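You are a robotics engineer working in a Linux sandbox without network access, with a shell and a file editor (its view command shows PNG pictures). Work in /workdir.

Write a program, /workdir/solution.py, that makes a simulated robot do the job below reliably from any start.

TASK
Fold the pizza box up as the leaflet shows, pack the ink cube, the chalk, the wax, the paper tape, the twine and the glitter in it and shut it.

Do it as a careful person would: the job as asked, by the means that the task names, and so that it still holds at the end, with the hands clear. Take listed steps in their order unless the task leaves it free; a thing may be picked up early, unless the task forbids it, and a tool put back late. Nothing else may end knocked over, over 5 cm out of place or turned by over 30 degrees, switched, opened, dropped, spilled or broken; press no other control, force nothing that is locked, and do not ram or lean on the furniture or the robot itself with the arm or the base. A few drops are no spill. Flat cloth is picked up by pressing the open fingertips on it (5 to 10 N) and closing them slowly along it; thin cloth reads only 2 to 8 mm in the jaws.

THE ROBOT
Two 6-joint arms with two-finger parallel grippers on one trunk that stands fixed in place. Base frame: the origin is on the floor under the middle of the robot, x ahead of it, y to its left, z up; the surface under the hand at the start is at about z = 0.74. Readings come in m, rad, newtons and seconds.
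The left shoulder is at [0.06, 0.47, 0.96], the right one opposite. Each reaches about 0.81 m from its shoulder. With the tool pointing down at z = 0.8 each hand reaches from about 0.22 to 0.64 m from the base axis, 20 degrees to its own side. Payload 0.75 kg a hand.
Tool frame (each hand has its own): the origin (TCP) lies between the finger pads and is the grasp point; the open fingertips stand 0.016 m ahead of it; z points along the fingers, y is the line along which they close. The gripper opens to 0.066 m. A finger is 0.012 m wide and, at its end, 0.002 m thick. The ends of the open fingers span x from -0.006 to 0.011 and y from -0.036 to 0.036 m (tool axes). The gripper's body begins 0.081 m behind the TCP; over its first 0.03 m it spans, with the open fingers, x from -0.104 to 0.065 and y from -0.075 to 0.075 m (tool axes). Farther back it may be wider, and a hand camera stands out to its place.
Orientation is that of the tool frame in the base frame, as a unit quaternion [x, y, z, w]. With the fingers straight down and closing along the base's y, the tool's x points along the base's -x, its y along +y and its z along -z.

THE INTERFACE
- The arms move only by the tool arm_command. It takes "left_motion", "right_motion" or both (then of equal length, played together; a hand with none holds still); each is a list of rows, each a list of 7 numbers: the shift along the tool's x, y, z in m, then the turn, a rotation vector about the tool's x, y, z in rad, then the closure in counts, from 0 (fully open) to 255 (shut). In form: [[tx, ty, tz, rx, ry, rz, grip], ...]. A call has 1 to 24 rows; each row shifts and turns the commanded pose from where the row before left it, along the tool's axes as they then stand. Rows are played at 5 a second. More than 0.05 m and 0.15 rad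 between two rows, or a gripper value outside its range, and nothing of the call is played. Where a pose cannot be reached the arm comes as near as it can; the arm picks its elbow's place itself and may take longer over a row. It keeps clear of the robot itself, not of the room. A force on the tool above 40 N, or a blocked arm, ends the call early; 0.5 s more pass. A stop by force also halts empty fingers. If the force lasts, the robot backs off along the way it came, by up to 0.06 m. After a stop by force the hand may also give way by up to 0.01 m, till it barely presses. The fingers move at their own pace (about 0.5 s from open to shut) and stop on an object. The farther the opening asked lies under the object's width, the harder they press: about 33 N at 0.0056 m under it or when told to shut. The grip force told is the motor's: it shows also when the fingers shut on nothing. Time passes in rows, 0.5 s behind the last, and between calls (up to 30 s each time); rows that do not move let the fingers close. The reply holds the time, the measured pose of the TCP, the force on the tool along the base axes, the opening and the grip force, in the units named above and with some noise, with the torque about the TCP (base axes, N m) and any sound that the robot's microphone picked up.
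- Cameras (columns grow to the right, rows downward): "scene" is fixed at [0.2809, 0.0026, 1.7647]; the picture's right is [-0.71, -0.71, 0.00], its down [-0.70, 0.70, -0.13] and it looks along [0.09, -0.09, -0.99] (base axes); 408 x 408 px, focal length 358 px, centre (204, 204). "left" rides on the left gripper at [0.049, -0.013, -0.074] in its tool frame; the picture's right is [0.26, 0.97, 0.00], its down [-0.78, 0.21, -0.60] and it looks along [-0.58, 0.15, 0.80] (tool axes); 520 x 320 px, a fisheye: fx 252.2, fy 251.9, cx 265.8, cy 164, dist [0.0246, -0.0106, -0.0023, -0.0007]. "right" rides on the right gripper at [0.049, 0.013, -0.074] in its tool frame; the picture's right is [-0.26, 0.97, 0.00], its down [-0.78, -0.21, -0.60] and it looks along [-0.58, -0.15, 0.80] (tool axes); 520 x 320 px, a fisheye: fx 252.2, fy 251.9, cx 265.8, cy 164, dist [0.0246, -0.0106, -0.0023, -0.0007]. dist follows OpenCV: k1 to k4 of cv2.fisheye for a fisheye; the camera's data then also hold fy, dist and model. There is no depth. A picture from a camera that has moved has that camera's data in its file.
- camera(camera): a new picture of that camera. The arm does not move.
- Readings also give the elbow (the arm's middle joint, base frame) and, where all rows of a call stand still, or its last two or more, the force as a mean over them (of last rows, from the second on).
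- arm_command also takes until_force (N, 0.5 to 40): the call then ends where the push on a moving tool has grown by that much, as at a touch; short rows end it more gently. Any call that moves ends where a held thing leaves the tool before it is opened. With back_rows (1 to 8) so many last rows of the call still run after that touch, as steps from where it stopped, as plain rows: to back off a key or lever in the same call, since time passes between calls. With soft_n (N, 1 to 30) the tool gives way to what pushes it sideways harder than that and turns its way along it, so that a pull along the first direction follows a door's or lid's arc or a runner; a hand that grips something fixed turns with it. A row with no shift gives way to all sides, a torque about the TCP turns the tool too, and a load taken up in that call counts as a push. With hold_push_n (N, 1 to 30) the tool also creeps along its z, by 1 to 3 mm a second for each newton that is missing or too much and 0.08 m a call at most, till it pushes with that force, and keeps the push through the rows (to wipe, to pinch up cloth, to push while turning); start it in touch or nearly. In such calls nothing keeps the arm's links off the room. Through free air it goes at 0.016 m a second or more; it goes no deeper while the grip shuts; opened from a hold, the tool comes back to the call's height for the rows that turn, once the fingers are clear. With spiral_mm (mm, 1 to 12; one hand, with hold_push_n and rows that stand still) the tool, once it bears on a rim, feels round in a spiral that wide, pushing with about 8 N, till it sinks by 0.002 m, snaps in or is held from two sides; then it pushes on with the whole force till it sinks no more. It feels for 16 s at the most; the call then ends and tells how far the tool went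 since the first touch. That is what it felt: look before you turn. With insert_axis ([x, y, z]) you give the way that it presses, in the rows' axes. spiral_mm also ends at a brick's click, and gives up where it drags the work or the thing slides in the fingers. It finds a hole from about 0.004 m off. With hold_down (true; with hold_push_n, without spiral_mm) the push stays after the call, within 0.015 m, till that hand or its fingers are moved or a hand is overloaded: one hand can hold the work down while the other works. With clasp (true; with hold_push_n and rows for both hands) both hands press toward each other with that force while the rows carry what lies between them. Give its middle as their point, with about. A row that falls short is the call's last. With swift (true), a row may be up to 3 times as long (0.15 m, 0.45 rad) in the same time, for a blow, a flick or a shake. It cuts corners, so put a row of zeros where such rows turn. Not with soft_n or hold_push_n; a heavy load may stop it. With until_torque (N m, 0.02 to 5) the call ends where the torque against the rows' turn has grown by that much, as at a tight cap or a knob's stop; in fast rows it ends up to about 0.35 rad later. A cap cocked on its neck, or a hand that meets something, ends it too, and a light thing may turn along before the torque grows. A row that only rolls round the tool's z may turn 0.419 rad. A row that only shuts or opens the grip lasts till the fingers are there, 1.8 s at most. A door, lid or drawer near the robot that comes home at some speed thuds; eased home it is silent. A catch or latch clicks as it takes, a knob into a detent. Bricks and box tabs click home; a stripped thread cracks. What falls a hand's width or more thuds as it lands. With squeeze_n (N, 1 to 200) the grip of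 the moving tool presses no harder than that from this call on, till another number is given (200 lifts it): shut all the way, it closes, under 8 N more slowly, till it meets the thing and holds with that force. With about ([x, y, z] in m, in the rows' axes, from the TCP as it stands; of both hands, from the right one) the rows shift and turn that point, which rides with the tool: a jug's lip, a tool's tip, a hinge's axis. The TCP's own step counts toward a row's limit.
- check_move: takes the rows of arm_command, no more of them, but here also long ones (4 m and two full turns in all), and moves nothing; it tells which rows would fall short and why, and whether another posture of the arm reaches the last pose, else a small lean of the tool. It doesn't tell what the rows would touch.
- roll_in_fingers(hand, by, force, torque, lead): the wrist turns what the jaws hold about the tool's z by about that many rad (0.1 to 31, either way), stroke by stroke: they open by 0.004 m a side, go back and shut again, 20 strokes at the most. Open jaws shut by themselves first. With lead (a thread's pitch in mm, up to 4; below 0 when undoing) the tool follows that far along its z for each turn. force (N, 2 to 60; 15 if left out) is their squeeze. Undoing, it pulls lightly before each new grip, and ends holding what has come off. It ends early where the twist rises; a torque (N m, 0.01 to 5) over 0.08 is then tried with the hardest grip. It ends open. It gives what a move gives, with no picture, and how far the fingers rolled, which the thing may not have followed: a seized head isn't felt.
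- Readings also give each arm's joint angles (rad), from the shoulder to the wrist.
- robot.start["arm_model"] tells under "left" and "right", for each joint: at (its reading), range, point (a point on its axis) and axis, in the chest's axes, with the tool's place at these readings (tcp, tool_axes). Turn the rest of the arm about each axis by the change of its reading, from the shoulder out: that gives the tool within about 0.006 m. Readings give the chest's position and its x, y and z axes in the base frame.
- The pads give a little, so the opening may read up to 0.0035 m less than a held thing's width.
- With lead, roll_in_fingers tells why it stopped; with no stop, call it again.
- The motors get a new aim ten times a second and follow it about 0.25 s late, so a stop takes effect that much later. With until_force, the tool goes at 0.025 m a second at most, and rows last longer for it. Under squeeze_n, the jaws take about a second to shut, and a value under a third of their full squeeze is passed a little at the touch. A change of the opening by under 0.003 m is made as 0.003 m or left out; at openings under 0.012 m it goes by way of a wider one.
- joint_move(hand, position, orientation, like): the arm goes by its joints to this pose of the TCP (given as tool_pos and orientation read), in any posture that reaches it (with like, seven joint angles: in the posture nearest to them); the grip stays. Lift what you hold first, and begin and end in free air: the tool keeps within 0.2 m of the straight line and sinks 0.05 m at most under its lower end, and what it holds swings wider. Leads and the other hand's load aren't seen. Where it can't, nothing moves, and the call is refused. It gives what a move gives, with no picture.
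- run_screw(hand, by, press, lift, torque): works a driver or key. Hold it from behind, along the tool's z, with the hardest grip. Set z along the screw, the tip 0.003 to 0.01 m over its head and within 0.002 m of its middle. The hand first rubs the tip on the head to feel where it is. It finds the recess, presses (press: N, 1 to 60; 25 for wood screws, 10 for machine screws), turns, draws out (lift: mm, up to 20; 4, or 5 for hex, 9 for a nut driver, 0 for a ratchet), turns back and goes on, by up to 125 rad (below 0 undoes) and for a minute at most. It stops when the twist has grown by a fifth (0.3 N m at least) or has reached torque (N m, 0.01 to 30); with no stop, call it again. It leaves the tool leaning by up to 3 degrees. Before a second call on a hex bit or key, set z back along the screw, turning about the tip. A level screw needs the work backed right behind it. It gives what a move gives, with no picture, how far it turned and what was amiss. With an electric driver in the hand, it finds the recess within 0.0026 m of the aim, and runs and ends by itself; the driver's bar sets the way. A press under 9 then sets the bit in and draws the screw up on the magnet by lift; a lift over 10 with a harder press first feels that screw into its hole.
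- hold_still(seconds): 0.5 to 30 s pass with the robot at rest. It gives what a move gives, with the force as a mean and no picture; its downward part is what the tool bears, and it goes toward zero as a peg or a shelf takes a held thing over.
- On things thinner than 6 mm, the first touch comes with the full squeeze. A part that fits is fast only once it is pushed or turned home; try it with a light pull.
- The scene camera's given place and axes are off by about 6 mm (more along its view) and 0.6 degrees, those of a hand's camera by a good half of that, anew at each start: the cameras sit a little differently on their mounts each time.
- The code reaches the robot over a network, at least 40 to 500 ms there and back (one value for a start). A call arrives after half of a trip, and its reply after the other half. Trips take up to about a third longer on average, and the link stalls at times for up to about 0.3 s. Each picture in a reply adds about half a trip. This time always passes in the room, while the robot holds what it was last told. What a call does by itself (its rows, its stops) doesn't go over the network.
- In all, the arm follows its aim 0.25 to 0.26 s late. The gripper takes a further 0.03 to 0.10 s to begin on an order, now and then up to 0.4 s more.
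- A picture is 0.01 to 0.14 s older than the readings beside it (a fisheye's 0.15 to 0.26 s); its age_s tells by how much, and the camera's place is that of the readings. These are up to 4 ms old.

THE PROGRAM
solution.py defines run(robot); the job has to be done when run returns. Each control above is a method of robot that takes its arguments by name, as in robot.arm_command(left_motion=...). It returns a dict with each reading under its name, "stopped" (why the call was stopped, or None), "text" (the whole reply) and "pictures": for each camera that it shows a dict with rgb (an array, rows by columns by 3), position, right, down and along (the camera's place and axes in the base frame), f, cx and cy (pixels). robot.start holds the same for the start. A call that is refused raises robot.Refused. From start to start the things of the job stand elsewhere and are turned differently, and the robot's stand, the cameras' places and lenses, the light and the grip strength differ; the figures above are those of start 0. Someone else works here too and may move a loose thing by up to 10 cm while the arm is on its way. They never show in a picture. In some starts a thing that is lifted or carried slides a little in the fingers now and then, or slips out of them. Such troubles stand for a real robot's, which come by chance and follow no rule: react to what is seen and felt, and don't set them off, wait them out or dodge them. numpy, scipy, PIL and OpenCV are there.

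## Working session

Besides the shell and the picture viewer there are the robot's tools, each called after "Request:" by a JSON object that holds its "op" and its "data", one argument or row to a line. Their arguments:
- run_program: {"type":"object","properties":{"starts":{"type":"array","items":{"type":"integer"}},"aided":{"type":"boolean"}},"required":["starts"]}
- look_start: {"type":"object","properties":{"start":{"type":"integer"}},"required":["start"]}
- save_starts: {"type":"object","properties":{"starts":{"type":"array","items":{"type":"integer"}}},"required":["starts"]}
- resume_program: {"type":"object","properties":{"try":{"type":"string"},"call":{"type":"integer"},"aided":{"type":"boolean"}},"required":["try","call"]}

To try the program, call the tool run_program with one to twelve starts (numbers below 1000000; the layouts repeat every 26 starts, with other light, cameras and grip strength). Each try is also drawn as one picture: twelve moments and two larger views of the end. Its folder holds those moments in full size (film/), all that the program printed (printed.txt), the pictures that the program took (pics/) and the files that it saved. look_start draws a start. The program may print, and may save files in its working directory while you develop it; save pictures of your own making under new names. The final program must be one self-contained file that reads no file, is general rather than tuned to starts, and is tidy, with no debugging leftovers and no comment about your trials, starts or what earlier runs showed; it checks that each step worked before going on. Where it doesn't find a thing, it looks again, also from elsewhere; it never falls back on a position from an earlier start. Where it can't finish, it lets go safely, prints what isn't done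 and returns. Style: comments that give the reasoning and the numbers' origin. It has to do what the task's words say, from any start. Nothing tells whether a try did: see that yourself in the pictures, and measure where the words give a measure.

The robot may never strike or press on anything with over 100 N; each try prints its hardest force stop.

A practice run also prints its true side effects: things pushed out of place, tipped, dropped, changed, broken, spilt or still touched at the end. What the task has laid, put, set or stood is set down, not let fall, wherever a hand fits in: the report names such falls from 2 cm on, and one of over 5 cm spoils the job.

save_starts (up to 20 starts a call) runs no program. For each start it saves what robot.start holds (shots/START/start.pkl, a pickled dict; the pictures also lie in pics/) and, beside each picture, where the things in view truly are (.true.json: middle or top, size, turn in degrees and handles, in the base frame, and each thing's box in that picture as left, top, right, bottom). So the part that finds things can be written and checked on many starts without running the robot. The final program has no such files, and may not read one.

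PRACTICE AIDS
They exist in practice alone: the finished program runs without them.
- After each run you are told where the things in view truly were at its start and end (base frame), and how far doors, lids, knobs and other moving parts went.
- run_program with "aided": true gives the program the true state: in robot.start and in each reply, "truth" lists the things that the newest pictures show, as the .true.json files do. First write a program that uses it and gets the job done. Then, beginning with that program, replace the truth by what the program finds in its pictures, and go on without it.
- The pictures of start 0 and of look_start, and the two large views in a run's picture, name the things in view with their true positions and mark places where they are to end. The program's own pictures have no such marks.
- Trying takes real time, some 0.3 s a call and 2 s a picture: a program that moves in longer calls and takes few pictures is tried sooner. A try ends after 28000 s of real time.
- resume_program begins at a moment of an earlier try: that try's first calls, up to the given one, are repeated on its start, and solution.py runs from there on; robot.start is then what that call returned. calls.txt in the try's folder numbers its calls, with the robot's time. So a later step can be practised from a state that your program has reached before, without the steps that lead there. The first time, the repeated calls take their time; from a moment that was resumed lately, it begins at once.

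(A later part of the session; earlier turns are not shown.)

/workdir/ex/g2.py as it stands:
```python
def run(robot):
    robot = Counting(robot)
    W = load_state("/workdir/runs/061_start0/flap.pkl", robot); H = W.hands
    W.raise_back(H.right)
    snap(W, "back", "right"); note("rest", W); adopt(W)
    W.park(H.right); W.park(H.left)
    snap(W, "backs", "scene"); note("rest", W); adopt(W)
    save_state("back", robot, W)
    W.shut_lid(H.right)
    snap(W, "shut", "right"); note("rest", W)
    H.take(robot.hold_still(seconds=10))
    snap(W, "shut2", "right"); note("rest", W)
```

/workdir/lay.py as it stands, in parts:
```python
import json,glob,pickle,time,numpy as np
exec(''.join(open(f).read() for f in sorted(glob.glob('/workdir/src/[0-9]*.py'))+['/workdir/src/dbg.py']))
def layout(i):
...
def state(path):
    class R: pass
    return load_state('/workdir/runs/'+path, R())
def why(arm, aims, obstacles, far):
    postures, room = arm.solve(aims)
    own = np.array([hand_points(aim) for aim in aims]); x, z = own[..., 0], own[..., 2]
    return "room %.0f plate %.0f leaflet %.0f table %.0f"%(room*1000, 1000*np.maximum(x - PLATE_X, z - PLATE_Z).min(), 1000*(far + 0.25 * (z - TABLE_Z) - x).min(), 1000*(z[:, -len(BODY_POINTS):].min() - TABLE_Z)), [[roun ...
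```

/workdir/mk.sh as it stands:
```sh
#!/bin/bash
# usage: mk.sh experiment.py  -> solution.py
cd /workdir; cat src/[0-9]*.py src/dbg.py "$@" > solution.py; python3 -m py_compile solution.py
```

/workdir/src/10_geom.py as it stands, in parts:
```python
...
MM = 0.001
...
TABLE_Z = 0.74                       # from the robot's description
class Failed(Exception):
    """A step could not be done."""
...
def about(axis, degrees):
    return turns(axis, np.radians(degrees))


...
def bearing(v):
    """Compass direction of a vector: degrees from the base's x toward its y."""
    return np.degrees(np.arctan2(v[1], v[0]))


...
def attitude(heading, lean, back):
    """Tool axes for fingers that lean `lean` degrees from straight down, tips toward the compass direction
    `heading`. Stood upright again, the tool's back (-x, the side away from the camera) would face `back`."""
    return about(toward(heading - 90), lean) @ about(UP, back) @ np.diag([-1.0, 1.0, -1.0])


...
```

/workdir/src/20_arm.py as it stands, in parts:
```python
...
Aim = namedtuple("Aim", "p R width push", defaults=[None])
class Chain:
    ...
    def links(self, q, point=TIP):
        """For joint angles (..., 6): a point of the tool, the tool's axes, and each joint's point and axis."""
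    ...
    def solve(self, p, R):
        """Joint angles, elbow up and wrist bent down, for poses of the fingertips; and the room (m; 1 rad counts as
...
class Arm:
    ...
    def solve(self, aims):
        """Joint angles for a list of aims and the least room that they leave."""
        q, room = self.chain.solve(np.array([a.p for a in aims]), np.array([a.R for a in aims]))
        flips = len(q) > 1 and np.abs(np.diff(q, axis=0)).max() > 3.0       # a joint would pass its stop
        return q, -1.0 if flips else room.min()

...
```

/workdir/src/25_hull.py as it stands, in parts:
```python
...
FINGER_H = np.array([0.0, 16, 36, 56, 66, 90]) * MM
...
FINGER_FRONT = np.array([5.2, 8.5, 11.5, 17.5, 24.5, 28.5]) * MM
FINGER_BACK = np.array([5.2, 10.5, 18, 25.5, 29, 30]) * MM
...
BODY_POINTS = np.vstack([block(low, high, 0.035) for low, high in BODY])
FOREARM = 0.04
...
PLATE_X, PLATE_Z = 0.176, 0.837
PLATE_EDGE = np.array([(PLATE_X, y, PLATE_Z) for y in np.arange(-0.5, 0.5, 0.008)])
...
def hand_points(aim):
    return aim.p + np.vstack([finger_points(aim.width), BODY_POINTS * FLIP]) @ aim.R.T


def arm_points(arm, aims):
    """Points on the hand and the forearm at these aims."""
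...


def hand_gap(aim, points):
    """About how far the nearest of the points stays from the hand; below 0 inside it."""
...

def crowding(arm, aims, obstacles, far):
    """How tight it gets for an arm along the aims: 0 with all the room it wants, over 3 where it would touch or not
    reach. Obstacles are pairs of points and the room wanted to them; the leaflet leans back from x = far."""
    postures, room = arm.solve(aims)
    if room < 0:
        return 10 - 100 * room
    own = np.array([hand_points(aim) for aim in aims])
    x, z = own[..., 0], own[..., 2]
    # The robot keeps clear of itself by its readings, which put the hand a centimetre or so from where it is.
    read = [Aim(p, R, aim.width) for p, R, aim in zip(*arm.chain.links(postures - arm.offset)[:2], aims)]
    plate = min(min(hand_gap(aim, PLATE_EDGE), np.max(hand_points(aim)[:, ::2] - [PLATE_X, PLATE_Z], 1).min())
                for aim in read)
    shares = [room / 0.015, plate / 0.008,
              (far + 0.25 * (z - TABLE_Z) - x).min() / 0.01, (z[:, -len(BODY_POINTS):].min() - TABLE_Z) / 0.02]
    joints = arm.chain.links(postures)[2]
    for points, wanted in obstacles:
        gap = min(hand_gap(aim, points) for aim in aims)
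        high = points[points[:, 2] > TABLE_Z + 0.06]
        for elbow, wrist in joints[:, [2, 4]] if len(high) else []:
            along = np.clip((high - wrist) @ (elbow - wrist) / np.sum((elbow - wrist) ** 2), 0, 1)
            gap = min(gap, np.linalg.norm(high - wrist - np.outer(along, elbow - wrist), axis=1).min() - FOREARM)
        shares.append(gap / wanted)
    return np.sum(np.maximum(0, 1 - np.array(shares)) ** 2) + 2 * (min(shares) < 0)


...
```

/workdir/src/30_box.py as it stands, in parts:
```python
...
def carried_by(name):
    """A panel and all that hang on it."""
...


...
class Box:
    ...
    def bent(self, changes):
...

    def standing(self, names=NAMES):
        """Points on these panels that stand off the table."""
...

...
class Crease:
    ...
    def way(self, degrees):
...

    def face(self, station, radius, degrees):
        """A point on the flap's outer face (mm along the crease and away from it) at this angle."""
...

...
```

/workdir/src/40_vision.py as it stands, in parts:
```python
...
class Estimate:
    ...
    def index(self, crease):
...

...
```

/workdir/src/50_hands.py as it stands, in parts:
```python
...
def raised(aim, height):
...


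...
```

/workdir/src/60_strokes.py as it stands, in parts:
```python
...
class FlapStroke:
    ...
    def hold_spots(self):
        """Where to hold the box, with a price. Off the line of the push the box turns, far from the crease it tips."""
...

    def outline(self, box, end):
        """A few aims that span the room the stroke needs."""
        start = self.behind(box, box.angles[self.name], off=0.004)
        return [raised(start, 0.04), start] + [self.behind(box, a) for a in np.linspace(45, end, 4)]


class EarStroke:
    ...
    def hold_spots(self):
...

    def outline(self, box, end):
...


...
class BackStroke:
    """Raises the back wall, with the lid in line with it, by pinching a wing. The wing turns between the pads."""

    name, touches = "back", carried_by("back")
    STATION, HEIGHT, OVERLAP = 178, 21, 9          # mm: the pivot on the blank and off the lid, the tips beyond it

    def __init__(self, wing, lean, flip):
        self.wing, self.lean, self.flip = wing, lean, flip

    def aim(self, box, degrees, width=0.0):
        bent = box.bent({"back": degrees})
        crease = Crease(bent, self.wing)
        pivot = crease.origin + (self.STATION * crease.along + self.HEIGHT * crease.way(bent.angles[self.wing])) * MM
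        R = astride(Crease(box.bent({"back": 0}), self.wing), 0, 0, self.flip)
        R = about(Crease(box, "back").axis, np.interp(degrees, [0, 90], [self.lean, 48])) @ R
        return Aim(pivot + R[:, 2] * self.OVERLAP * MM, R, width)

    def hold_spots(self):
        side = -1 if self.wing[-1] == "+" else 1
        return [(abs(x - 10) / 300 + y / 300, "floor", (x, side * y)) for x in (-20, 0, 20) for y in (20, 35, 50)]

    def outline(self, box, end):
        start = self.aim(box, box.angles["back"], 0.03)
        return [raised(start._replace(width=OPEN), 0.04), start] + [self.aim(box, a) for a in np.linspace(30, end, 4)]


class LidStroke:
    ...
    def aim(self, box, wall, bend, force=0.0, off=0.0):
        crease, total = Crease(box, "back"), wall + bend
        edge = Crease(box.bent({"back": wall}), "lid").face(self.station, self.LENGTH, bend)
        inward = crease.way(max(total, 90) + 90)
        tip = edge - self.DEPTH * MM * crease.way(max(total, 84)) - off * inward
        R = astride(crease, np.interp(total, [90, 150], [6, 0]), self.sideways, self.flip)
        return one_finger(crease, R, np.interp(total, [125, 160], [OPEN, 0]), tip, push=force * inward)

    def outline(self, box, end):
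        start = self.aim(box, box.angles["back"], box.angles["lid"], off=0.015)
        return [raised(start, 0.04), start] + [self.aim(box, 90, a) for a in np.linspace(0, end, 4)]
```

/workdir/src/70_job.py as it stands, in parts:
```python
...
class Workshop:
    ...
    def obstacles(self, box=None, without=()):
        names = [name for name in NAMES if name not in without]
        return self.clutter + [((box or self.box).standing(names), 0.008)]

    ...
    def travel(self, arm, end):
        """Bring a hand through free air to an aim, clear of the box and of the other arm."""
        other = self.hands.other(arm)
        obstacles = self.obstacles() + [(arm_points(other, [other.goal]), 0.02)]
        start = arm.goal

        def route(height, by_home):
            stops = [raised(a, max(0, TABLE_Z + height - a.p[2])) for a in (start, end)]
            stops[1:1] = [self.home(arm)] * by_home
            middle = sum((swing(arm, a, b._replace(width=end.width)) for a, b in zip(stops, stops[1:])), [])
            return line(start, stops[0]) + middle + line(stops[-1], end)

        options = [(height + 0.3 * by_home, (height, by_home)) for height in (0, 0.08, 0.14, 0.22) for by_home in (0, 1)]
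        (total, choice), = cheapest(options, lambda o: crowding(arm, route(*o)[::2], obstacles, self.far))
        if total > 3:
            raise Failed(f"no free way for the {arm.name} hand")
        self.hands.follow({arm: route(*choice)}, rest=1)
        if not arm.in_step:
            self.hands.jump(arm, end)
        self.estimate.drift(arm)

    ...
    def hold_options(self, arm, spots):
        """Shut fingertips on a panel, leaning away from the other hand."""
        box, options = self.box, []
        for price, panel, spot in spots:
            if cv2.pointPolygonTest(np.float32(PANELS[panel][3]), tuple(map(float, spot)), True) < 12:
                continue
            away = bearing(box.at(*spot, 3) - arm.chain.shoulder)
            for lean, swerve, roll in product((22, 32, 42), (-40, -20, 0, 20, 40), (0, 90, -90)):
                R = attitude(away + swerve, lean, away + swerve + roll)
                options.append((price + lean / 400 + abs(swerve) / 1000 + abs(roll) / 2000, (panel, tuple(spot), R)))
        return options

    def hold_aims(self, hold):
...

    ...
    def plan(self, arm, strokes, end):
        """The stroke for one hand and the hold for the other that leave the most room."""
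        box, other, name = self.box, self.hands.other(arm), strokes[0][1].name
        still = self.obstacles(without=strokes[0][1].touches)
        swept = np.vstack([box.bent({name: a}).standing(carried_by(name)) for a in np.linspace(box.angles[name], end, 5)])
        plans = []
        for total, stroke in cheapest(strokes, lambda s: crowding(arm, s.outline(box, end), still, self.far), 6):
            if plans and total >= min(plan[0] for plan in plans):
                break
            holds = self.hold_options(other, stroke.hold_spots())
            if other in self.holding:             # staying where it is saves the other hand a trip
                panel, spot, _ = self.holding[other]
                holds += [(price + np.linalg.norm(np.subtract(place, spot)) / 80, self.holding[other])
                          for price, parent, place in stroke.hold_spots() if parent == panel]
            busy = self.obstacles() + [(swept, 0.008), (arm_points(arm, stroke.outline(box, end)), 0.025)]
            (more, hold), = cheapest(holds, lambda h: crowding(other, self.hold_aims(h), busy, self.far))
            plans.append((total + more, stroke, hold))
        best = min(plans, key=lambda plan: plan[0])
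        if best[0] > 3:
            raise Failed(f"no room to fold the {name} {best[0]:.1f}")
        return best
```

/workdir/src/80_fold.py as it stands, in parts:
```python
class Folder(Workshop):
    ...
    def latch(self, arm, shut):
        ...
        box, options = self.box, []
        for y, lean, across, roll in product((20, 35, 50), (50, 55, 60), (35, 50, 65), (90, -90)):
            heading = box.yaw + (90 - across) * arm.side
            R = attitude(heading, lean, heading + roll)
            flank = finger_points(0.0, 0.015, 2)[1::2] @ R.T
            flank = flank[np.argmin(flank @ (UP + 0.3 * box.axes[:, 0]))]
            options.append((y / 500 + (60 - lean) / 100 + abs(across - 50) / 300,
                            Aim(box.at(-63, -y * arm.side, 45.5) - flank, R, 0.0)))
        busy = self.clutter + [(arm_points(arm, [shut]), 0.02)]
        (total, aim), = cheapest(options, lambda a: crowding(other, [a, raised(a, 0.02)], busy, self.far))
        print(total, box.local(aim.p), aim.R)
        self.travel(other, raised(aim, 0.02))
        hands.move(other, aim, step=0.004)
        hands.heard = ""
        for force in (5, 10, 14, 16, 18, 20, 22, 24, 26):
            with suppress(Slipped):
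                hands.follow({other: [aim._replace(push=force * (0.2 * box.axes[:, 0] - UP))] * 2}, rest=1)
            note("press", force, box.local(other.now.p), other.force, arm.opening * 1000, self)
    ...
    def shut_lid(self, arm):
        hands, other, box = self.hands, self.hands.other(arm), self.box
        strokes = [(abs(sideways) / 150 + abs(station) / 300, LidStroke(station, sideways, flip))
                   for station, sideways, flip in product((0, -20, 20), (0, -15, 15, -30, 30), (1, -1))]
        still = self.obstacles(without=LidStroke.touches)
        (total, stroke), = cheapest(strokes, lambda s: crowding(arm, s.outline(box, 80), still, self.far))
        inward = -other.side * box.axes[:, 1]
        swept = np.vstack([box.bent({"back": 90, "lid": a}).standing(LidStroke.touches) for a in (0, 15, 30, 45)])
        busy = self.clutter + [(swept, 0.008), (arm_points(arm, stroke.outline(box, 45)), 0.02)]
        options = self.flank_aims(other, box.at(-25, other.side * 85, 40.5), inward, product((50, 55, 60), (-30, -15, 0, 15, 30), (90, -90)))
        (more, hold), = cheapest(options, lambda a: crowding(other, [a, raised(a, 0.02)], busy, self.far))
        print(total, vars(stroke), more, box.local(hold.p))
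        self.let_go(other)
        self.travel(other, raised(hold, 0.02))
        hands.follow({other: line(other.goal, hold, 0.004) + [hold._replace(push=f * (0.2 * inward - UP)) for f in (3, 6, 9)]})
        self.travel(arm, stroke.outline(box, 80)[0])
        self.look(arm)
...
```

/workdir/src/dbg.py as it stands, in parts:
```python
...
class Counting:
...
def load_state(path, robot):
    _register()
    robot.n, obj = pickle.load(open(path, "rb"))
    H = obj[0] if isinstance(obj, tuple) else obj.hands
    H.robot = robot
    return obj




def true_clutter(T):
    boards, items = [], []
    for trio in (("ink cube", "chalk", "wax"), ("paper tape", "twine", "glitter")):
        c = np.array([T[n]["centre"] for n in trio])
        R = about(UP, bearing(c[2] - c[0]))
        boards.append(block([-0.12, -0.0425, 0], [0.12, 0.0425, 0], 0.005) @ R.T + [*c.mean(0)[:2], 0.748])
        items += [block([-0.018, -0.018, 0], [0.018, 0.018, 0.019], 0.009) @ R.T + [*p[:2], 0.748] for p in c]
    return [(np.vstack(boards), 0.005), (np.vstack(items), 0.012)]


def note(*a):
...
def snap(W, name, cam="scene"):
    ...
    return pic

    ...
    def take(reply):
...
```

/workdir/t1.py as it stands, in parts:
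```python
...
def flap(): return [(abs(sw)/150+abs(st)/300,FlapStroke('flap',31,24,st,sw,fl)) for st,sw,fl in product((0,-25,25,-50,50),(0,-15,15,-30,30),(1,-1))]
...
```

```bash
cd /workdir && python3 - <<'E'
p='/workdir/src/25_hull.py'; s=open(p).read()
a=s.index("def crowding(")
s=s[:a]+'''def tight(share):
    """The cost of having only this share of the room that is wanted."""
    return max(0.0, 1 - share) ** 2 + 2 * (share < 0)


def crowding(arm, aims, obstacles, far, limit=np.inf):
    """How tight it gets for an arm along the aims: 0 with all the room it wants, over 3 where it would touch or not
    reach. The leaflet leans back from x = far. The reckoning ends early once the limit is passed."""
    postures, room = arm.solve(aims)
    if room < 0:
        return 10 - 100 * room
    own = np.array([hand_points(aim) for aim in aims])
    x, z = own[..., 0], own[..., 2]
    cost = (tight(room / 0.015) + tight((far + 0.25 * (z - TABLE_Z) - x).min() / 0.01)
            + tight((z[:, -len(BODY_POINTS):].min() - TABLE_Z) / 0.02))
    if cost < limit and np.maximum(x - PLATE_X, z - PLATE_Z).min() < 0.05:
        # The robot keeps clear of itself by its readings, which put the hand a centimetre or so from where it is.
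        read = [Aim(p, R, aim.width) for p, R, aim in zip(*arm.chain.links(postures - arm.offset)[:2], aims)]
        cost += tight(min(min(hand_gap(aim, PLATE_EDGE), np.max(hand_points(aim)[:, ::2] - [PLATE_X, PLATE_Z], 1).min())
                          for aim in read) / 0.008)
    for obstacle in obstacles:
        if cost < limit:
            cost += obstacle.cost(arm, aims, postures)
    return cost


class Obstacle:
    """Points that a hand and its forearm are to stay clear of: by `wanted` if they can, and by `least` at any rate."""

    def __init__(self, points, wanted, least=0.0):
        self.points, self.wanted, self.least = points, wanted, least
        self.high = points[points[:, 2] > TABLE_Z + 0.06]

    def cost(self, arm, aims, postures):
        gap = min(hand_gap(aim, self.points) for aim in aims)
        for elbow, wrist in arm.chain.links(postures)[2][:, [2, 4]] if len(self.high) else []:
            along = np.clip((self.high - wrist) @ (elbow - wrist) / np.sum((elbow - wrist) ** 2), 0, 1)
            gap = min(gap, np.linalg.norm(self.high - wrist - np.outer(along, elbow - wrist), axis=1).min() - FOREARM)
        return tight((gap - self.least) / (self.wanted - self.least))


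def arm_obstacle(arm, aims):
    return Obstacle(arm_points(arm, aims), 0.028, 0.005)


def cheapest(options, cost, count=1, limit=np.inf):
    """The best few (total, option) of pairs (price, option), where cost(option, limit) >= 0 adds to the price."""
    best = []
    for price, option in sorted(options, key=lambda pair: pair[0]):
        if price >= limit:
            break
        total = price + cost(option, limit - price)
        if total < limit:
            best = sorted(best + [(total, option)], key=lambda pair: pair[0])[:count]
            limit = best[-1][0] if len(best) == count else limit
    return best
'''
open(p,'w').write(s)

p='/workdir/src/70_job.py'; s=open(p).read()
s=s.replace("[((box or self.box).standing(names), 0.008)]","[Obstacle((box or self.box).standing(names), 0.008)]")
s=s.replace("self.obstacles() + [(arm_points(other, [other.goal]), 0.02)]","self.obstacles() + [arm_obstacle(other, [other.goal])]")
s=s.replace("lambda o: crowding(arm, route(*o)[::2], obstacles, self.far))","lambda o, limit: crowding(arm, route(*o)[::2], obstacles, self.far, limit))")
s=s.replace("""product((22, 32, 42), (-40, -20, 0, 20, 40), (0, 90, -90)):
                R = attitude(away + swerve, lean, away + swerve + roll)
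                options.append((price + lean / 400 + abs(swerve) / 1000 + abs(roll) / 2000, (panel, tuple(spot), R)))
""","""product((12, 22, 32, 42), (-40, -20, 0, 20, 40), (0, 90, -90, 180)):
                R = attitude(away + swerve, lean, away + swerve + roll)
                options.append((price + abs(lean - 22) / 400 + abs(swerve) / 1000 + abs(roll) / 2000, (panel, tuple(spot), R)))
""")
a=s.index("        plans = []")
s=s[:a]+'''        standing, best = self.obstacles() + [Obstacle(swept, 0.008)], (3.0, None, None)
        alone = {}                       # what each hold costs, the working hand aside

        def hold_cost(hold, limit):
            key = hold[1], hold[2].tobytes()
            if key not in alone:
                alone[key] = crowding(other, self.hold_aims(hold), standing, self.far, best[0])
            if alone[key] >= limit:
                return alone[key]
            aims = self.hold_aims(hold)
            return alone[key] + working.cost(other, aims, other.solve(aims)[0])

        for total, stroke in cheapest(strokes, lambda s, limit: crowding(arm, s.outline(box, end), still, self.far, limit), 6, 3.0):
            if total >= best[0]:
                break
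            holds = self.hold_options(other, stroke.hold_spots())
            if other in self.holding:             # staying where it is saves the other hand a trip
                panel, spot, _ = self.holding[other]
                holds += [(price + np.linalg.norm(np.subtract(place, spot)) / 80, self.holding[other])
                          for price, parent, place in stroke.hold_spots() if parent == panel]
            working = arm_obstacle(arm, stroke.outline(box, end))
            for more, hold in cheapest(holds, hold_cost, 1, best[0] - total):
                best = (total + more, stroke, hold)
        if best[1] is None:
            raise Failed(f"no room to fold the {name}")
        return best
'''
open(p,'w').write(s)

p='/workdir/src/80_fold.py'; s=open(p).read()
s=s.replace("[(arm_points(arm, [shut]), 0.02)]","[arm_obstacle(arm, [shut])]")
s=s.replace("lambda a: crowding(other, [a, raised(a, 0.02)], busy, self.far))","lambda a, limit: crowding(other, [a, raised(a, 0.02)], busy, self.far, limit))")
s=s.replace("lambda s: crowding(arm, s.outline(box, 80), still, self.far))","lambda s, limit: crowding(arm, s.outline(box, 80), still, self.far, limit))")
s=s.replace("[(swept, 0.008), (arm_points(arm, stroke.outline(box, 45)), 0.02)]","[Obstacle(swept, 0.008), arm_obstacle(arm, stroke.outline(box, 45))]")
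open(p,'w').write(s)

p='/workdir/src/dbg.py'; s=open(p).read()
s=s.replace("return [(np.vstack(boards), 0.005), (np.vstack(items), 0.012)]","return [Obstacle(np.vstack(boards), 0.005), Obstacle(np.vstack(items), 0.012)]")
s=s.replace("""    H.robot = robot
    return obj""","""    H.robot = robot
    obj.clutter = [Obstacle(*c) if isinstance(c, tuple) else c for c in obj.clutter]
    return obj""")
open(p,'w').write(s)
p='/workdir/lay.py'; s=open(p).read()
s=s.replace("for p,_ in [(PLATE_EDGE,0)]+obstacles]","for p in [PLATE_EDGE]+[o.points for o in obstacles]]")
open(p,'w').write(s)
p='/workdir/src/60_strokes.py'; s=open(p).read()
s=s.replace("STATION, HEIGHT, OVERLAP = 178, 21, 9","STATION, HEIGHT, OVERLAP = 160, 22, 9").replace("[self.lean, 48]","[self.lean, 44]")
open(p,'w').write(s)
E
cat > t2.py <<'E'
from lay import *
W=state('061_start0/flap.pkl'); H=W.hands
arm,other=H.right,H.left
W.holding={}
strokes = [(lean / 200, BackStroke('wing-', lean, flip)) for lean, flip in product((0, 15, 30), (1, -1))]
t0=time.time()
t,s,h=W.plan(arm,strokes,95); print(t,vars(s),h,time.time()-t0)
aims=W.hold_aims(h)
print(why(other,aims,W.obstacles()+[arm_obstacle(arm,[s.aim(W.box,a)]) for a in range(0,100,10)],W.far))
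E
python3 t2.py; python3 t1.py 2>&1 | head -32; ./mk.sh ex/g2.py
```

```text
1.120869079665867 {'wing': 'wing-', 'lean': 0, 'flip': -1} ('floor', (-20, 35), array([[-0.9, -0.4,  0.2],
       [-0.4,  0.8, -0.3],
       [-0. , -0.4, -0.9]])) 1.3049957752227783
('room 15 plate 23 leaflet 290 table 63', [[22, 17], [40, 40], [40, 40], [21, 5], [40, 40], [40, 40], [40, 40], [40, 40], [40, 40], [40, 40], [36, 35], [22, 22], [8, 8], [11, 4]])
0.29 -0.02 -4 left wing+ 0.65 164 -15 -1 [164.  -32.5] 6.8s
0.29 -0.02 -4 right wing- 0.56 184 0 1 [184.   32.5] 4.1s
0.29 -0.02 -4 left no room to fold the flap 0.1s
0.29 -0.02 -4 right flap 0.97 -50 30 1 [137 -35] 0.8s
0.29 0.0 12 left wing+ 0.74 184 0 1 [169.  -32.5] 4.4s
0.29 0.0 12 right wing- 0.68 184 30 -1 [184.   32.5] 9.8s
0.29 0.0 12 left flap 0.65 25 -30 1 [122  25] 1.4s
0.29 0.0 12 right no room to fold the flap 0.1s
0.29 -0.02 -20 left wing+ 0.81 164 -30 1 [164.  -32.5] 4.1s
0.29 -0.02 -20 right wing- 0.92 164 0 1 [164.   32.5] 3.7s
0.29 -0.02 -20 left no room to fold the flap 0.1s
0.29 -0.02 -20 right flap 0.62 0 30 -1 [122   0] 3.9s
Fri Dec 25 16:01:07 2026    /tmp/prof

         17918680 function calls (17840689 primitive calls) in 39.137 seconds

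   Ordered by: internal time
   List reduced from 207 to 10 due to restriction <10>

   ncalls  tottime  percall  cumtime  percall filename:lineno(function)
   112928    8.525    0.000   17.065    0.000 <string>:265(hand_gap)
   672686    7.410    0.000    7.410    0.000 {method 'reduce' of 'numpy.ufunc' objects}
   300478    2.800    0.000    4.071    0.000 <string>:31(turns)
    33728    2.465    0.000    8.721    0.000 <string>:134(solve)
    55664    1.461    0.000   23.603    0.000 <string>:311(cost)
    13972    0.838    0.000    2.793    0.000 <string>:112(links)
   236433    0.789    0.000    0.789    0.000 {built-in method numpy._core._multiarray_umath.interp}
   539607    0.660    0.000    0.660    0.000 {built-in method numpy.array}
```

```bash
cd /workdir && cat >> t2.py <<'E'
box=W.box
for spot in ((-20,50),(-20,35),(0,50),(-30,55)):
  for lean,head,back in ((12,-90,-90),(12,-90,90),(12,-90,0),(22,-90,90),(22,-90,-90),(22,-45,135),(22,-45,-135),(0,0,90),(0,0,45),(0,0,-90)):
    R=attitude(box.yaw+head,lean,box.yaw+back)
    aims=W.hold_aims(('floor',spot,R))
    w=why(other,aims,[W.obstacles()[-1],arm_obstacle(arm,s.outline(W.box,95))],W.far)
    print(spot,lean,head,back,w)
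E
python3 t2.py | tail -40
```

```text
(-20, 50) 12 -90 -90 ('room 42 plate 36 leaflet 297 table 79', [[40, 32], [23, 15], [-9, -21]])
(-20, 50) 12 -90 90 ('room 43 plate 36 leaflet 297 table 89', [[40, 32], [23, 8], [23, 19]])
(-20, 50) 12 -90 0 ('room 42 plate 49 leaflet 258 table 79', [[40, 40], [27, 9], [12, 6]])
(-20, 50) 22 -90 90 ('room 33 plate 39 leaflet 292 table 64', [[40, 33], [16, -1], [40, 36]])
(-20, 50) 22 -90 -90 ('room 34 plate 39 leaflet 292 table 65', [[40, 33], [16, 6], [11, -9]])
(-20, 50) 22 -45 135 ('room 9 plate -3 leaflet 324 table 64', [[18, 0], [16, -1], [26, 26]])
(-20, 50) 22 -45 -135 ('room 13 plate 1 leaflet 335 table 63', [[18, 1], [15, 0], [17, 17]])
(-20, 50) 0 0 90 ('room 35 plate 32 leaflet 302 table 93', [[40, 29], [32, 18], [-6, -6]])
(-20, 50) 0 0 45 ('room 34 plate 43 leaflet 273 table 93', [[40, 31], [24, 9], [-12, -4]])
(-20, 50) 0 0 -90 ('room 33 plate 32 leaflet 302 table 93', [[40, 29], [32, 25], [-24, -26]])
(-20, 35) 12 -90 -90 ('room 39 plate 33 leaflet 299 table 79', [[40, 29], [38, 22], [-12, -24]])
(-20, 35) 12 -90 90 ('room 40 plate 33 leaflet 299 table 89', [[40, 29], [38, 21], [11, 4]])
(-20, 35) 12 -90 0 ('room 39 plate 47 leaflet 261 table 79', [[40, 40], [37, 22], [0, -9]])
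(-20, 35) 22 -90 90 ('room 34 plate 36 leaflet 295 table 64', [[40, 32], [30, 11], [30, 22]])
(-20, 35) 22 -90 -90 ('room 36 plate 36 leaflet 295 table 65', [[40, 32], [30, 18], [6, -17]])
(-20, 35) 22 -45 135 ('room 11 plate -3 leaflet 327 table 64', [[18, -2], [18, 1], [16, 16]])
(-20, 35) 22 -45 -135 ('room 16 plate 1 leaflet 337 table 63', [[17, 1], [19, 1], [12, 7]])
(-20, 35) 0 0 90 ('room 32 plate 30 leaflet 304 table 93', [[40, 26], [40, 25], [-16, -6]])
(-20, 35) 0 0 45 ('room 31 plate 40 leaflet 276 table 93', [[40, 29], [26, 16], [-17, -11]])
(-20, 35) 0 0 -90 ('room 30 plate 30 leaflet 304 table 93', [[40, 26], [40, 25], [-26, -26]])
(0, 50) 12 -90 -90 ('room 39 plate 56 leaflet 277 table 79', [[40, 40], [23, 15], [-3, -23]])
(0, 50) 12 -90 90 ('room 40 plate 56 leaflet 277 table 89', [[40, 40], [23, 8], [23, 19]])
(0, 50) 12 -90 0 ('room 38 plate 69 leaflet 239 table 79', [[40, 40], [27, 9], [12, 9]])
(0, 50) 22 -90 90 ('room 37 plate 59 leaflet 272 table 64', [[40, 40], [16, -1], [40, 36]])
(0, 50) 22 -90 -90 ('room 38 plate 59 leaflet 272 table 65', [[40, 40], [16, 6], [11, -9]])
(0, 50) 22 -45 135 ('room 1 plate 16 leaflet 305 table 64', [[19, 13], [16, -1], [16, 16]])
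(0, 50) 22 -45 -135 ('room 16 plate 1 leaflet 315 table 63', [[26, 2], [15, 0], [20, 13]])
(0, 50) 0 0 90 ('room 31 plate 52 leaflet 282 table 93', [[40, 40], [32, 18], [-6, 5]])
(0, 50) 0 0 45 ('room 31 plate 62 leaflet 254 table 93', [[40, 40], [24, 9], [-11, 5]])
(0, 50) 0 0 -90 ('room 30 plate 52 leaflet 282 table 93', [[40, 40], [32, 25], [-20, -25]])
(-30, 55) 12 -90 -90 ('room 45 plate 27 leaflet 306 table 79', [[40, 24], [19, 10], [-8, -23]])
(-30, 55) 12 -90 90 ('room 45 plate 27 leaflet 306 table 88', [[40, 24], [19, 3], [27, 24]])
(-30, 55) 12 -90 0 ('room 44 plate 40 leaflet 267 table 79', [[40, 35], [22, 4], [17, 11]])
(-30, 55) 22 -90 90 ('room 30 plate 30 leaflet 301 table 64', [[40, 26], [15, -5], [40, 40]])
(-30, 55) 22 -90 -90 ('room 32 plate 30 leaflet 301 table 65', [[40, 26], [15, 2], [13, -5]])
(-30, 55) 22 -45 135 ('room 10 plate -5 leaflet 333 table 64', [[19, -8], [14, -5], [32, 24]])
(-30, 55) 22 -45 -135 ('room 11 plate 1 leaflet 344 table 63', [[17, 2], [14, -5], [23, 20]])
(-30, 55) 0 0 90 ('room 38 plate 24 leaflet 311 table 93', [[40, 21], [27, 13], [-1, -1]])
(-30, 55) 0 0 45 ('room 37 plate 34 leaflet 282 table 93', [[40, 27], [22, 6], [-8, 3]])
(-30, 55) 0 0 -90 ('room 36 plate 24 leaflet 311 table 93', [[40, 21], [27, 15], [-19, -19]])
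```

```bash
cd /workdir && grep -n "for lean, swerve" -A3 src/70_job.py; cat > t3.py <<'E'
from lay import *
W=state('061_start0/flap.pkl'); H=W.hands
arm,other=H.right,H.left
W.holding={}
s=BackStroke('wing-',0,-1); box=W.box
swept = np.vstack([box.bent({'back': a}).standing(carried_by('back')) for a in np.linspace(0, 95, 5)])
obs=W.obstacles()+[Obstacle(swept,0.008),arm_obstacle(arm,s.outline(box,95))]
res=[]
for price,h in W.hold_options(other,s.hold_spots()):
    if h[1]!=(-20,35): continue
    aims=W.hold_aims(h)
    res.append((price+crowding(other,aims,obs,W.far),price,bearing(h[2][:,2]),np.degrees(np.arccos(-h[2][2,2])),bearing(-h[2][:,0]),why(other,aims,obs,W.far),[round(o.cost(other,aims,other.solve(aims)[0]),2) for o in obs]))
for r in sorted(res,key=lambda r:r[0])[:8]: print(np.array(r[:5]),r[5:])
E
python3 t3.py
```

```text
68:            for lean, swerve, roll in product((12, 22, 32, 42), (-40, -20, 0, 20, 40), (0, 90, -90, 180)):
69-                R = attitude(away + swerve, lean, away + swerve + roll)
70-                options.append((price + abs(lean - 22) / 400 + abs(swerve) / 1000 + abs(roll) / 2000, (panel, tuple(spot), R)))
71-        return options
[  1.1   0.3 -63.5  22.   26.5] (('room 15 plate 23 leaflet 290 table 63', [[22, 17], [40, 40], [40, 40], [21, 5], [12, 8], [14, 8]]), [0.0, 0.0, np.float64(0.13), np.float64(0.0), np.float64(0.73)])
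[  4.5   0.3 -43.5  12.   46.5] (('room 42 plate 17 leaflet 305 table 79', [[35, 13], [40, 40], [40, 40], [24, 9], [3, 12], [-3, -1]]), [0.0, 0.0, np.float64(0.0), np.float64(0.35), np.float64(3.82)])
[  4.5   0.3 -83.5  32.    6.5] (('room 7 plate 36 leaflet 272 table 44', [[34, 34], [40, 40], [40, 40], [19, -2], [15, 6], [38, 18]]), [0.0, 0.0, np.float64(3.65), np.float64(0.05), np.float64(0.18)])
[  5.2   0.3 -83.5  42.  -83.5] (('room 14 plate 19 leaflet 309 table 32', [[19, 21], [40, 40], [40, 40], [10, -5], [36, 7], [40, 18]]), [0.0, 0.0, np.float64(4.68), np.float64(0.01), np.float64(0.2)])
[   5.4    0.3  -63.5   12.  -153.5] (('room 42 plate 10 leaflet 324 table 79', [[35, 10], [40, 40], [40, 40], [24, 8], [3, 1], [-4, -3]]), [0.0, 0.0, np.float64(0.0), np.float64(0.86), np.float64(3.96)])
[  5.6   0.3 -23.5  12.   66.5] (('room 40 plate 8 leaflet 325 table 79', [[35, 8], [40, 40], [40, 40], [26, 10], [4, 14], [-7, -12]]), [0.0, 0.0, np.float64(0.0), np.float64(0.2), np.float64(4.96)])
[   5.9    0.3  -43.5   12.  -133.5] (('room 41 plate 10 leaflet 326 table 79', [[35, 9], [40, 40], [40, 40], [24, 6], [3, 7], [-3, -12]]), [0.0, 0.0, np.float64(0.04), np.float64(0.35), np.float64(5.07)])
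[   6.3    0.3  -63.5   22.  -153.5] (('room 15 plate 1 leaflet 332 table 63', [[22, 1], [40, 40], [40, 40], [21, 2], [12, 3], [14, 8]]), [0.0, 0.0, np.float64(0.58), np.float64(0.33), np.float64(0.73)])
```

Request:
{"op": "resume_program", "data": {
  "try": "061_start0",
  "call": 299,
  "aided": true
}}

```text
start 0: the program ran to its end; ended at 851 s after 43 calls; force stops 0; side effects: none; picture: runs/063_start0/film.png
truly, at the start (base frame, m): pizza box middle [0.36, -0.014, 0.741], turned -94.0 degrees; ink cube middle [0.562, 0.249, 0.757], turned 103.0 degrees; pizza box inside top [0.361, -0.014, 0.743], turned -94.0 degrees; chalk middle [0.491, 0.226, 0.757], turned 108.0 degrees; wax middle [0.42, 0.203, 0.757], turned 113.0 degrees; paper tape middle [0.436, -0.245, 0.757], turned 116.0 degrees; twine middle [0.372, -0.283, 0.757], turned 121.0 degrees; glitter middle [0.307, -0.321, 0.757], turned 126.0 degrees; pizza box right side middle [0.353, -0.12, 0.741], turned to 0.0 degrees (shut 90.0, open 0.0); pizza box right back ear middle [0.441, -0.125, 0.741], turned to 0.0 degrees (shut 90.0, open 0.0); second narrow board middle [0.372, -0.283, 0.744], turned 121.0 degrees; pizza box right front ear middle [0.263, -0.114, 0.741], turned to 0.0 degrees (shut 90.0, open 0.0); pizza box right lid wing middle [0.528, -0.121, 0.741], turned to 0.0 degrees (shut 90.0, open 0.0); pizza box back wall middle [0.448, -0.02, 0.741], turned to -0.0 degrees (shut 90.0, open 0.0); pizza box left side middle [0.366, 0.092, 0.741], turned to 0.0 degrees (shut 90.0, open 0.0); pizza box left front ear middle [0.277, 0.097, 0.741], turned to 0.0 degrees (shut 90.0, open 0.0)
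truly, at the end (base frame, m): pizza box middle [0.308, -0.016, 0.741], turned -103.0 degrees; ink cube middle [0.562, 0.249, 0.757], turned 103.0 degrees; pizza box inside top [0.31, -0.017, 0.743], turned -103.0 degrees; chalk middle [0.491, 0.226, 0.757], turned 108.0 degrees; wax middle [0.42, 0.203, 0.757], turned 113.0 degrees; paper tape middle [0.436, -0.245, 0.757], turned 116.0 degrees; twine middle [0.372, -0.283, 0.757], turned 121.0 degrees; glitter middle [0.307, -0.321, 0.757], turned 126.0 degrees; pizza box lid flap middle [0.356, -0.028, 0.89], turned to 97.8 degrees (shut 90.0, open 0.0); pizza box left side middle [0.328, 0.068, 0.761], turned to 90.7 degrees (shut 90.0, open 0.0); pizza box wall top middle [0.244, -0.001, 0.78], turned to 91.2 degrees (shut 90.0, open 0.0); pizza box inner wall middle [0.248, -0.002, 0.761], turned to 87.8 degrees (shut 90.0, open 0.0); pizza box front wall middle [0.241, 0.0, 0.761], turned to 89.2 degrees (shut 90.0, open 0.0); pizza box left lid wing middle [0.389, 0.047, 0.833], turned to 95.0 degrees (shut 90.0, open 0.0); pizza box lid middle [0.384, -0.034, 0.834], turned to 53.3 degrees (shut 90.0, open 0.0); pizza box right front ear middle [0.23, -0.062, 0.761], turned to 89.5 degrees (shut 90.0, open 0.0)
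truly, parts that move: pizza box right side turns from 90 (shut) to 0 (open) degrees: 0 at the start, 0 to 89.1 on the way, 89.1 at the end; pizza box right back ear turns from 90 (shut) to 0 (open) degrees: 0 at the start, 0 to 90 on the way, 85.9 at the end; pizza box right front ear turns from 90 (shut) to 0 (open) degrees: 0 at the start, 0 to 89.5 on the way, 89.5 at the end; pizza box right lid wing turns from 90 (shut) to 0 (open) degrees: 0 at the start, 0 to 93.5 on the way, 90.3 at the end; pizza box back wall turns from 90 (shut) to 0 (open) degrees: -0 at the start, -0.2 to 43 on the way, 42.3 at the end; pizza box left side turns from 90 (shut) to 0 (open) degrees: 0 at the start, 0 to 90.7 on the way, 90.7 at the end; pizza box left front ear turns from 90 (shut) to 0 (open) degrees: 0 at the start, 0 to 0 on the way, 0 at the end; pizza box lid turns from 90 (shut) to 0 (open) degrees: 0.3 at the start, -0.1 to 92.7 on the way, 53.3 at the end
nner=88 lid=4 side+=89 side-=89 be-=90 wing-=89 [295. -13. -13.   0.]
[315] rest | T: front=89 top=91 inner=88 back=43 side+=89 be+=86 be-=86 wing-=91 [295. -13. -13.   0.]
[319] rest | T: side+=89 side-=89 be-=86 wing-=91 [294. -11. -13.   0.]
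checkpoint back call 319
0.1 {'station': 0, 'sideways': 15, 'flip': -1} 0.11776773522803947 [-30.4  65.9  40. ]
[323] before 42.3 0.6 | T: front=89 top=91 inner=88 flap=98 side+=91 be+=86 wing+=96 [294. -12. -13.   0.]
[326] lid [90  0] [-4.6  1.7  0. ] [ 9.4 12.9 -0.8] | T: front=89 top=91 inner=88 lid=6 flap=98 side+=91 be+=89 wing+=96 [294. -13. -13.   0.]
[327] lid [90 25] [-1.1 -0.8  1.1] [ 7.5 12.2 -0.3] | T: front=89 top=91 inner=88 lid=24 flap=98 side+=91 be+=90 wing+=96 [294. -13. -14.   0.]
[328] lid [90 45] [-2.1 -0.7 -0.5] [0.6 0.6 5.2] | T: front=89 top=91 inner=88 lid=45 flap=98 side+=91 be+=90 wing+=96 [293. -13. -14.   0.]
[329] let go | T: front=89 top=91 inner=88 lid=45 flap=98 side+=91 wing+=96 wing-=91 [293. -13. -14.   0.]
checkpoint half call 329
[330] lid 60 [-5.7  2.5  1.3] [0.  1.9 8.3] | T: front=89 top=91 inner=88 lid=61 flap=122 side+=91 wing+=96 wing-=91 [283.  -8. -14.   0.]
[331] lid 70 [-6.2  5.   7.8] [-2.5 -0.8 14. ] | T: front=89 top=91 inner=88 lid=72 flap=130 side+=91 wing+=95 wing-=90 [287.  -6. -14.   0.]
[332] lid 75 [-8.6  5.4  6.4] [-0.2  4.4 11.1] | T: front=89 top=91 inner=88 lid=77 flap=132 side+=91 wing+=95 wing-=90 [287.  -6. -14.   0.]
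[333] lid 80 [-5.7 -0.5 -3.1] [-1.9 -0.2  3.3] | T: front=89 top=91 inner=88 lid=84 flap=98 side+=91 wing+=95 wing-=90 [308. -16. -13.   0.]
[334] lid 85 [-4.  -0.8 -1.3] [-0.3  1.6  5.1] | T: front=89 top=91 inner=88 lid=87 flap=98 side+=91 wing+=95 wing-=90 [309. -16. -13.   0.]
[335] lid 90 [-3.4 -1.8 -0.1] [0.9 2.1 5.2] | T: front=89 top=91 inner=88 lid=91 flap=98 side+=91 wing+=95 wing-=90 [309. -16. -13.   0.]
[336] press 4 [-5.  -4.6 -5. ] [ 0.3 -0.6  7.8] | T: front=89 top=91 inner=88 lid=92 flap=98 side+=91 wing+=95 wing-=90 [308. -18. -13.   0.]
[337] press 8 [-5.  -4.7 -5.2] [ 0.2  0.5 11.3] | T: front=89 top=91 inner=88 lid=93 flap=98 side+=91 wing+=95 wing-=90 [308. -18. -13.   0.]
[338] press 12 [-5.  -4.8 -5.3] [ 2.9  6.5 17.9] | T: front=89 top=91 inner=88 lid=93 flap=98 side+=91 wing+=95 wing-=90 [308. -18. -13.   0.]
[340] rest | T: front=89 top=91 inner=88 lid=53 flap=98 side+=91 wing+=95 fe-=90 [308. -16. -13.   0.]
[342] rest | T: front=89 top=91 inner=88 lid=53 flap=98 side+=91 wing+=95 fe-=90 [308. -16. -13.   0.]
```

```bash
cd /workdir && python3 - <<'E'
p='/workdir/src/60_strokes.py'; s=open(p).read()
a=s.index("""        inward = crease.way(max(total, 90) + 90)
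        tip = edge - self.DEPTH"""); b=s.index("    def outline(self, box, end):\n        start = self.aim(box, box.angles[\"back\"], box.angles[\"lid\"]")
s=s[:a]+'''        inward = crease.way(max(total, 90) + 90)
        R = about(crease.out, self.sideways) @ attitude(0, 0, box.yaw + 90 - 90 * self.flip)
        # First the lid's edge lies on the fingers' side, then their tips on its face.
        h = np.interp(total, [85, 105], [self.DEPTH, 0]) * MM
        lead = np.interp(h, FINGER_H, FINGER_FRONT if self.flip > 0 else FINGER_BACK)
        touch = edge - (self.DEPTH * MM - h) * crease.way(total) - off * inward
        return Aim(touch - R @ [self.flip * lead, 0, -h], R, 0.0, force * inward)

'''+s[b:]
open(p,'w').write(s)
p='/workdir/src/dbg.py'; s=open(p).read()
open(p,'w').write(s)
E
cat > ex/g3.py <<'E'
def run(robot):
    robot = Counting(robot)
    W = load_state("/workdir/runs/063_start0/back.pkl", robot); H = W.hands
    W.shut_lid(H.right)
    snap(W, "shut", "right"); note("rest", W)
    H.take(robot.hold_still(seconds=10))
    snap(W, "shut2", "right"); note("rest", W)
E
./mk.sh ex/g3.py
```

```text
(no output)
```

Request:
{"op": "resume_program", "data": {
  "try": "063_start0",
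  "call": 319,
  "aided": true
}}

```text
start 0: the program ran to its end; ended at 850 s after 23 calls; force stops 0; side effects: none; picture: runs/064_start0/film.png
truly, at the start (base frame, m): pizza box middle [0.36, -0.014, 0.741], turned -94.0 degrees; ink cube middle [0.562, 0.249, 0.757], turned 103.0 degrees; pizza box inside top [0.361, -0.014, 0.743], turned -94.0 degrees; chalk middle [0.491, 0.226, 0.757], turned 108.0 degrees; wax middle [0.42, 0.203, 0.757], turned 113.0 degrees; paper tape middle [0.436, -0.245, 0.757], turned 116.0 degrees; twine middle [0.372, -0.283, 0.757], turned 121.0 degrees; glitter middle [0.307, -0.321, 0.757], turned 126.0 degrees; pizza box right side middle [0.353, -0.12, 0.741], turned to 0.0 degrees (shut 90.0, open 0.0); pizza box right back ear middle [0.441, -0.125, 0.741], turned to 0.0 degrees (shut 90.0, open 0.0); second narrow board middle [0.372, -0.283, 0.744], turned 121.0 degrees; pizza box right front ear middle [0.263, -0.114, 0.741], turned to 0.0 degrees (shut 90.0, open 0.0); pizza box right lid wing middle [0.528, -0.121, 0.741], turned to 0.0 degrees (shut 90.0, open 0.0); pizza box back wall middle [0.448, -0.02, 0.741], turned to -0.0 degrees (shut 90.0, open 0.0); pizza box left side middle [0.366, 0.092, 0.741], turned to 0.0 degrees (shut 90.0, open 0.0); pizza box left front ear middle [0.277, 0.097, 0.741], turned to 0.0 degrees (shut 90.0, open 0.0)
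truly, at the end (base frame, m): pizza box middle [0.264, -0.001, 0.741], turned -103.0 degrees; ink cube middle [0.562, 0.249, 0.757], turned 103.0 degrees; pizza box inside top [0.265, -0.001, 0.743], turned -103.0 degrees; chalk middle [0.491, 0.226, 0.757], turned 108.0 degrees; wax middle [0.42, 0.203, 0.757], turned 113.0 degrees; paper tape middle [0.436, -0.245, 0.757], turned 116.0 degrees; twine middle [0.372, -0.283, 0.757], turned 121.0 degrees; glitter middle [0.307, -0.321, 0.757], turned 126.0 degrees; pizza box lid flap middle [0.306, -0.011, 0.889], turned to 97.9 degrees (shut 90.0, open 0.0); pizza box left side middle [0.283, 0.083, 0.761], turned to 89.9 degrees (shut 90.0, open 0.0); pizza box left lid wing middle [0.341, 0.063, 0.832], turned to 96.1 degrees (shut 90.0, open 0.0); pizza box lid middle [0.337, -0.018, 0.834], turned to 54.1 degrees (shut 90.0, open 0.0); pizza box right lid wing middle [0.304, -0.094, 0.832], turned to 90.7 degrees (shut 90.0, open 0.0); pizza box left back ear middle [0.344, 0.046, 0.761], turned to 86.5 degrees (shut 90.0, open 0.0); pizza box wall top middle [0.199, 0.014, 0.78], turned to 91.2 degrees (shut 90.0, open 0.0); pizza box inner wall middle [0.203, 0.014, 0.761], turned to 87.8 degrees (shut 90.0, open 0.0)
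truly, parts that move: pizza box right side turns from 90 (shut) to 0 (open) degrees: 0 at the start, 0 to 89.4 on the way, 89.4 at the end; pizza box right back ear turns from 90 (shut) to 0 (open) degrees: 0 at the start, 0 to 90 on the way, 85.9 at the end; pizza box right front ear turns from 90 (shut) to 0 (open) degrees: 0 at the start, 0 to 89.5 on the way, 89.5 at the end; pizza box right lid wing turns from 90 (shut) to 0 (open) degrees: 0 at the start, 0 to 93.5 on the way, 90.7 at the end; pizza box back wall turns from 90 (shut) to 0 (open) degrees: -0 at the start, -0.2 to 90.6 on the way, 90.6 at the end; pizza box left side turns from 90 (shut) to 0 (open) degrees: 0 at the start, 0 to 90 on the way, 89.9 at the end; pizza box left front ear turns from 90 (shut) to 0 (open) degrees: 0 at the start, 0 to 0 on the way, 0 at the end; pizza box lid turns from 90 (shut) to 0 (open) degrees: 0.3 at the start, -0.1 to 92.5 on the way, 54.1 at the end
0.1 {'station': 0, 'sideways': 15, 'flip': 1} 0.11776773522803947 [-30.4  65.9  40. ]
[323] before 41.8 1.0 | T: top=91 inner=88 flap=98 side+=90 be+=86 wing+=96 wing-=91 [294. -12. -13.   0.]
[326] lid [90  0] [-5.6  2.2  1.9] [ 9.7 12.7  0.4] | T: top=91 inner=88 lid=6 flap=98 side+=90 be+=89 wing+=96 wing-=91 [294. -12. -13.   0.]
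[327] lid [90 25] [-2.3 -1.7  0.9] [ 9.4 11.1 -0.8] | T: top=91 inner=88 lid=25 flap=98 side+=90 be+=90 wing+=96 wing-=91 [294. -12. -14.   0.]
[328] lid [90 45] [-2.1 -3.  -0.6] [1.8 1.6 4.8] | T: top=91 inner=88 lid=45 flap=98 side+=90 be+=90 wing+=96 wing-=91 [294. -12. -14.   0.]
[329] let go | T: top=91 inner=88 back=91 lid=46 flap=98 side+=90 wing+=96 wing-=91 [292. -12. -14.   0.]
checkpoint half call 329
[330] lid 60 [-3.  -2.2 -1. ] [0.9 0.4 5.2] | T: top=91 inner=88 lid=60 flap=98 side+=90 wing+=96 side-=89 wing-=91 [291. -12. -14.   0.]
[331] lid 70 [-2.  -2.  -0.8] [1.4 1.  5.1] | T: top=91 inner=88 lid=70 flap=98 side+=90 wing+=96 side-=89 wing-=91 [291. -12. -14.   0.]
[332] lid 75 [-3.  -2.8 -0.7] [1.4 2.4 4.4] | T: top=91 inner=88 lid=76 flap=98 side+=90 wing+=96 side-=89 wing-=91 [290. -13. -14.   0.]
[333] lid 80 [-3.4 -4.  -0.8] [1.  1.1 5.3] | T: top=91 inner=88 lid=81 flap=98 side+=90 wing+=96 side-=89 wing-=91 [289. -13. -14.   0.]
[334] lid 85 [-3.1 -3.7 -1.6] [ 0.4 -1.4  4.7] | T: top=91 inner=88 lid=86 flap=98 side+=90 wing+=96 side-=89 wing-=91 [289. -13. -14.   0.]
[335] lid 90 [-3.1 -3.4 -1.7] [ 0.1 -1.8  4.4] | T: top=91 inner=88 lid=92 flap=98 side+=90 wing+=96 side-=89 wing-=91 [289. -13. -14.   0.]
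[336] press 4 [-3.  -3.4 -2.9] [ 1.1  1.3 10.7] | T: top=91 inner=88 lid=92 flap=98 side+=90 wing+=96 side-=89 wing-=91 [289. -13. -14.   0.]
[337] press 8 [-3.  -3.5 -3.1] [-1.4 -3.3 13.5] | T: top=91 inner=88 lid=92 flap=98 side+=90 wing+=96 side-=89 wing-=91 [289. -13. -14.   0.]
[338] press 12 [-3.1 -3.4 -3.3] [ 4.   9.7 24.2] | T: top=91 inner=88 lid=92 flap=98 side+=90 wing+=96 side-=89 wing-=91 [289. -13. -14.   0.]
[340] rest | T: top=91 inner=88 lid=54 flap=98 side+=90 be+=86 wing+=96 wing-=91 [264.  -1. -13.   0.]
[342] rest | T: top=91 inner=88 lid=54 flap=98 side+=90 be+=86 wing+=96 wing-=91 [264.  -1. -13.   0.]
```

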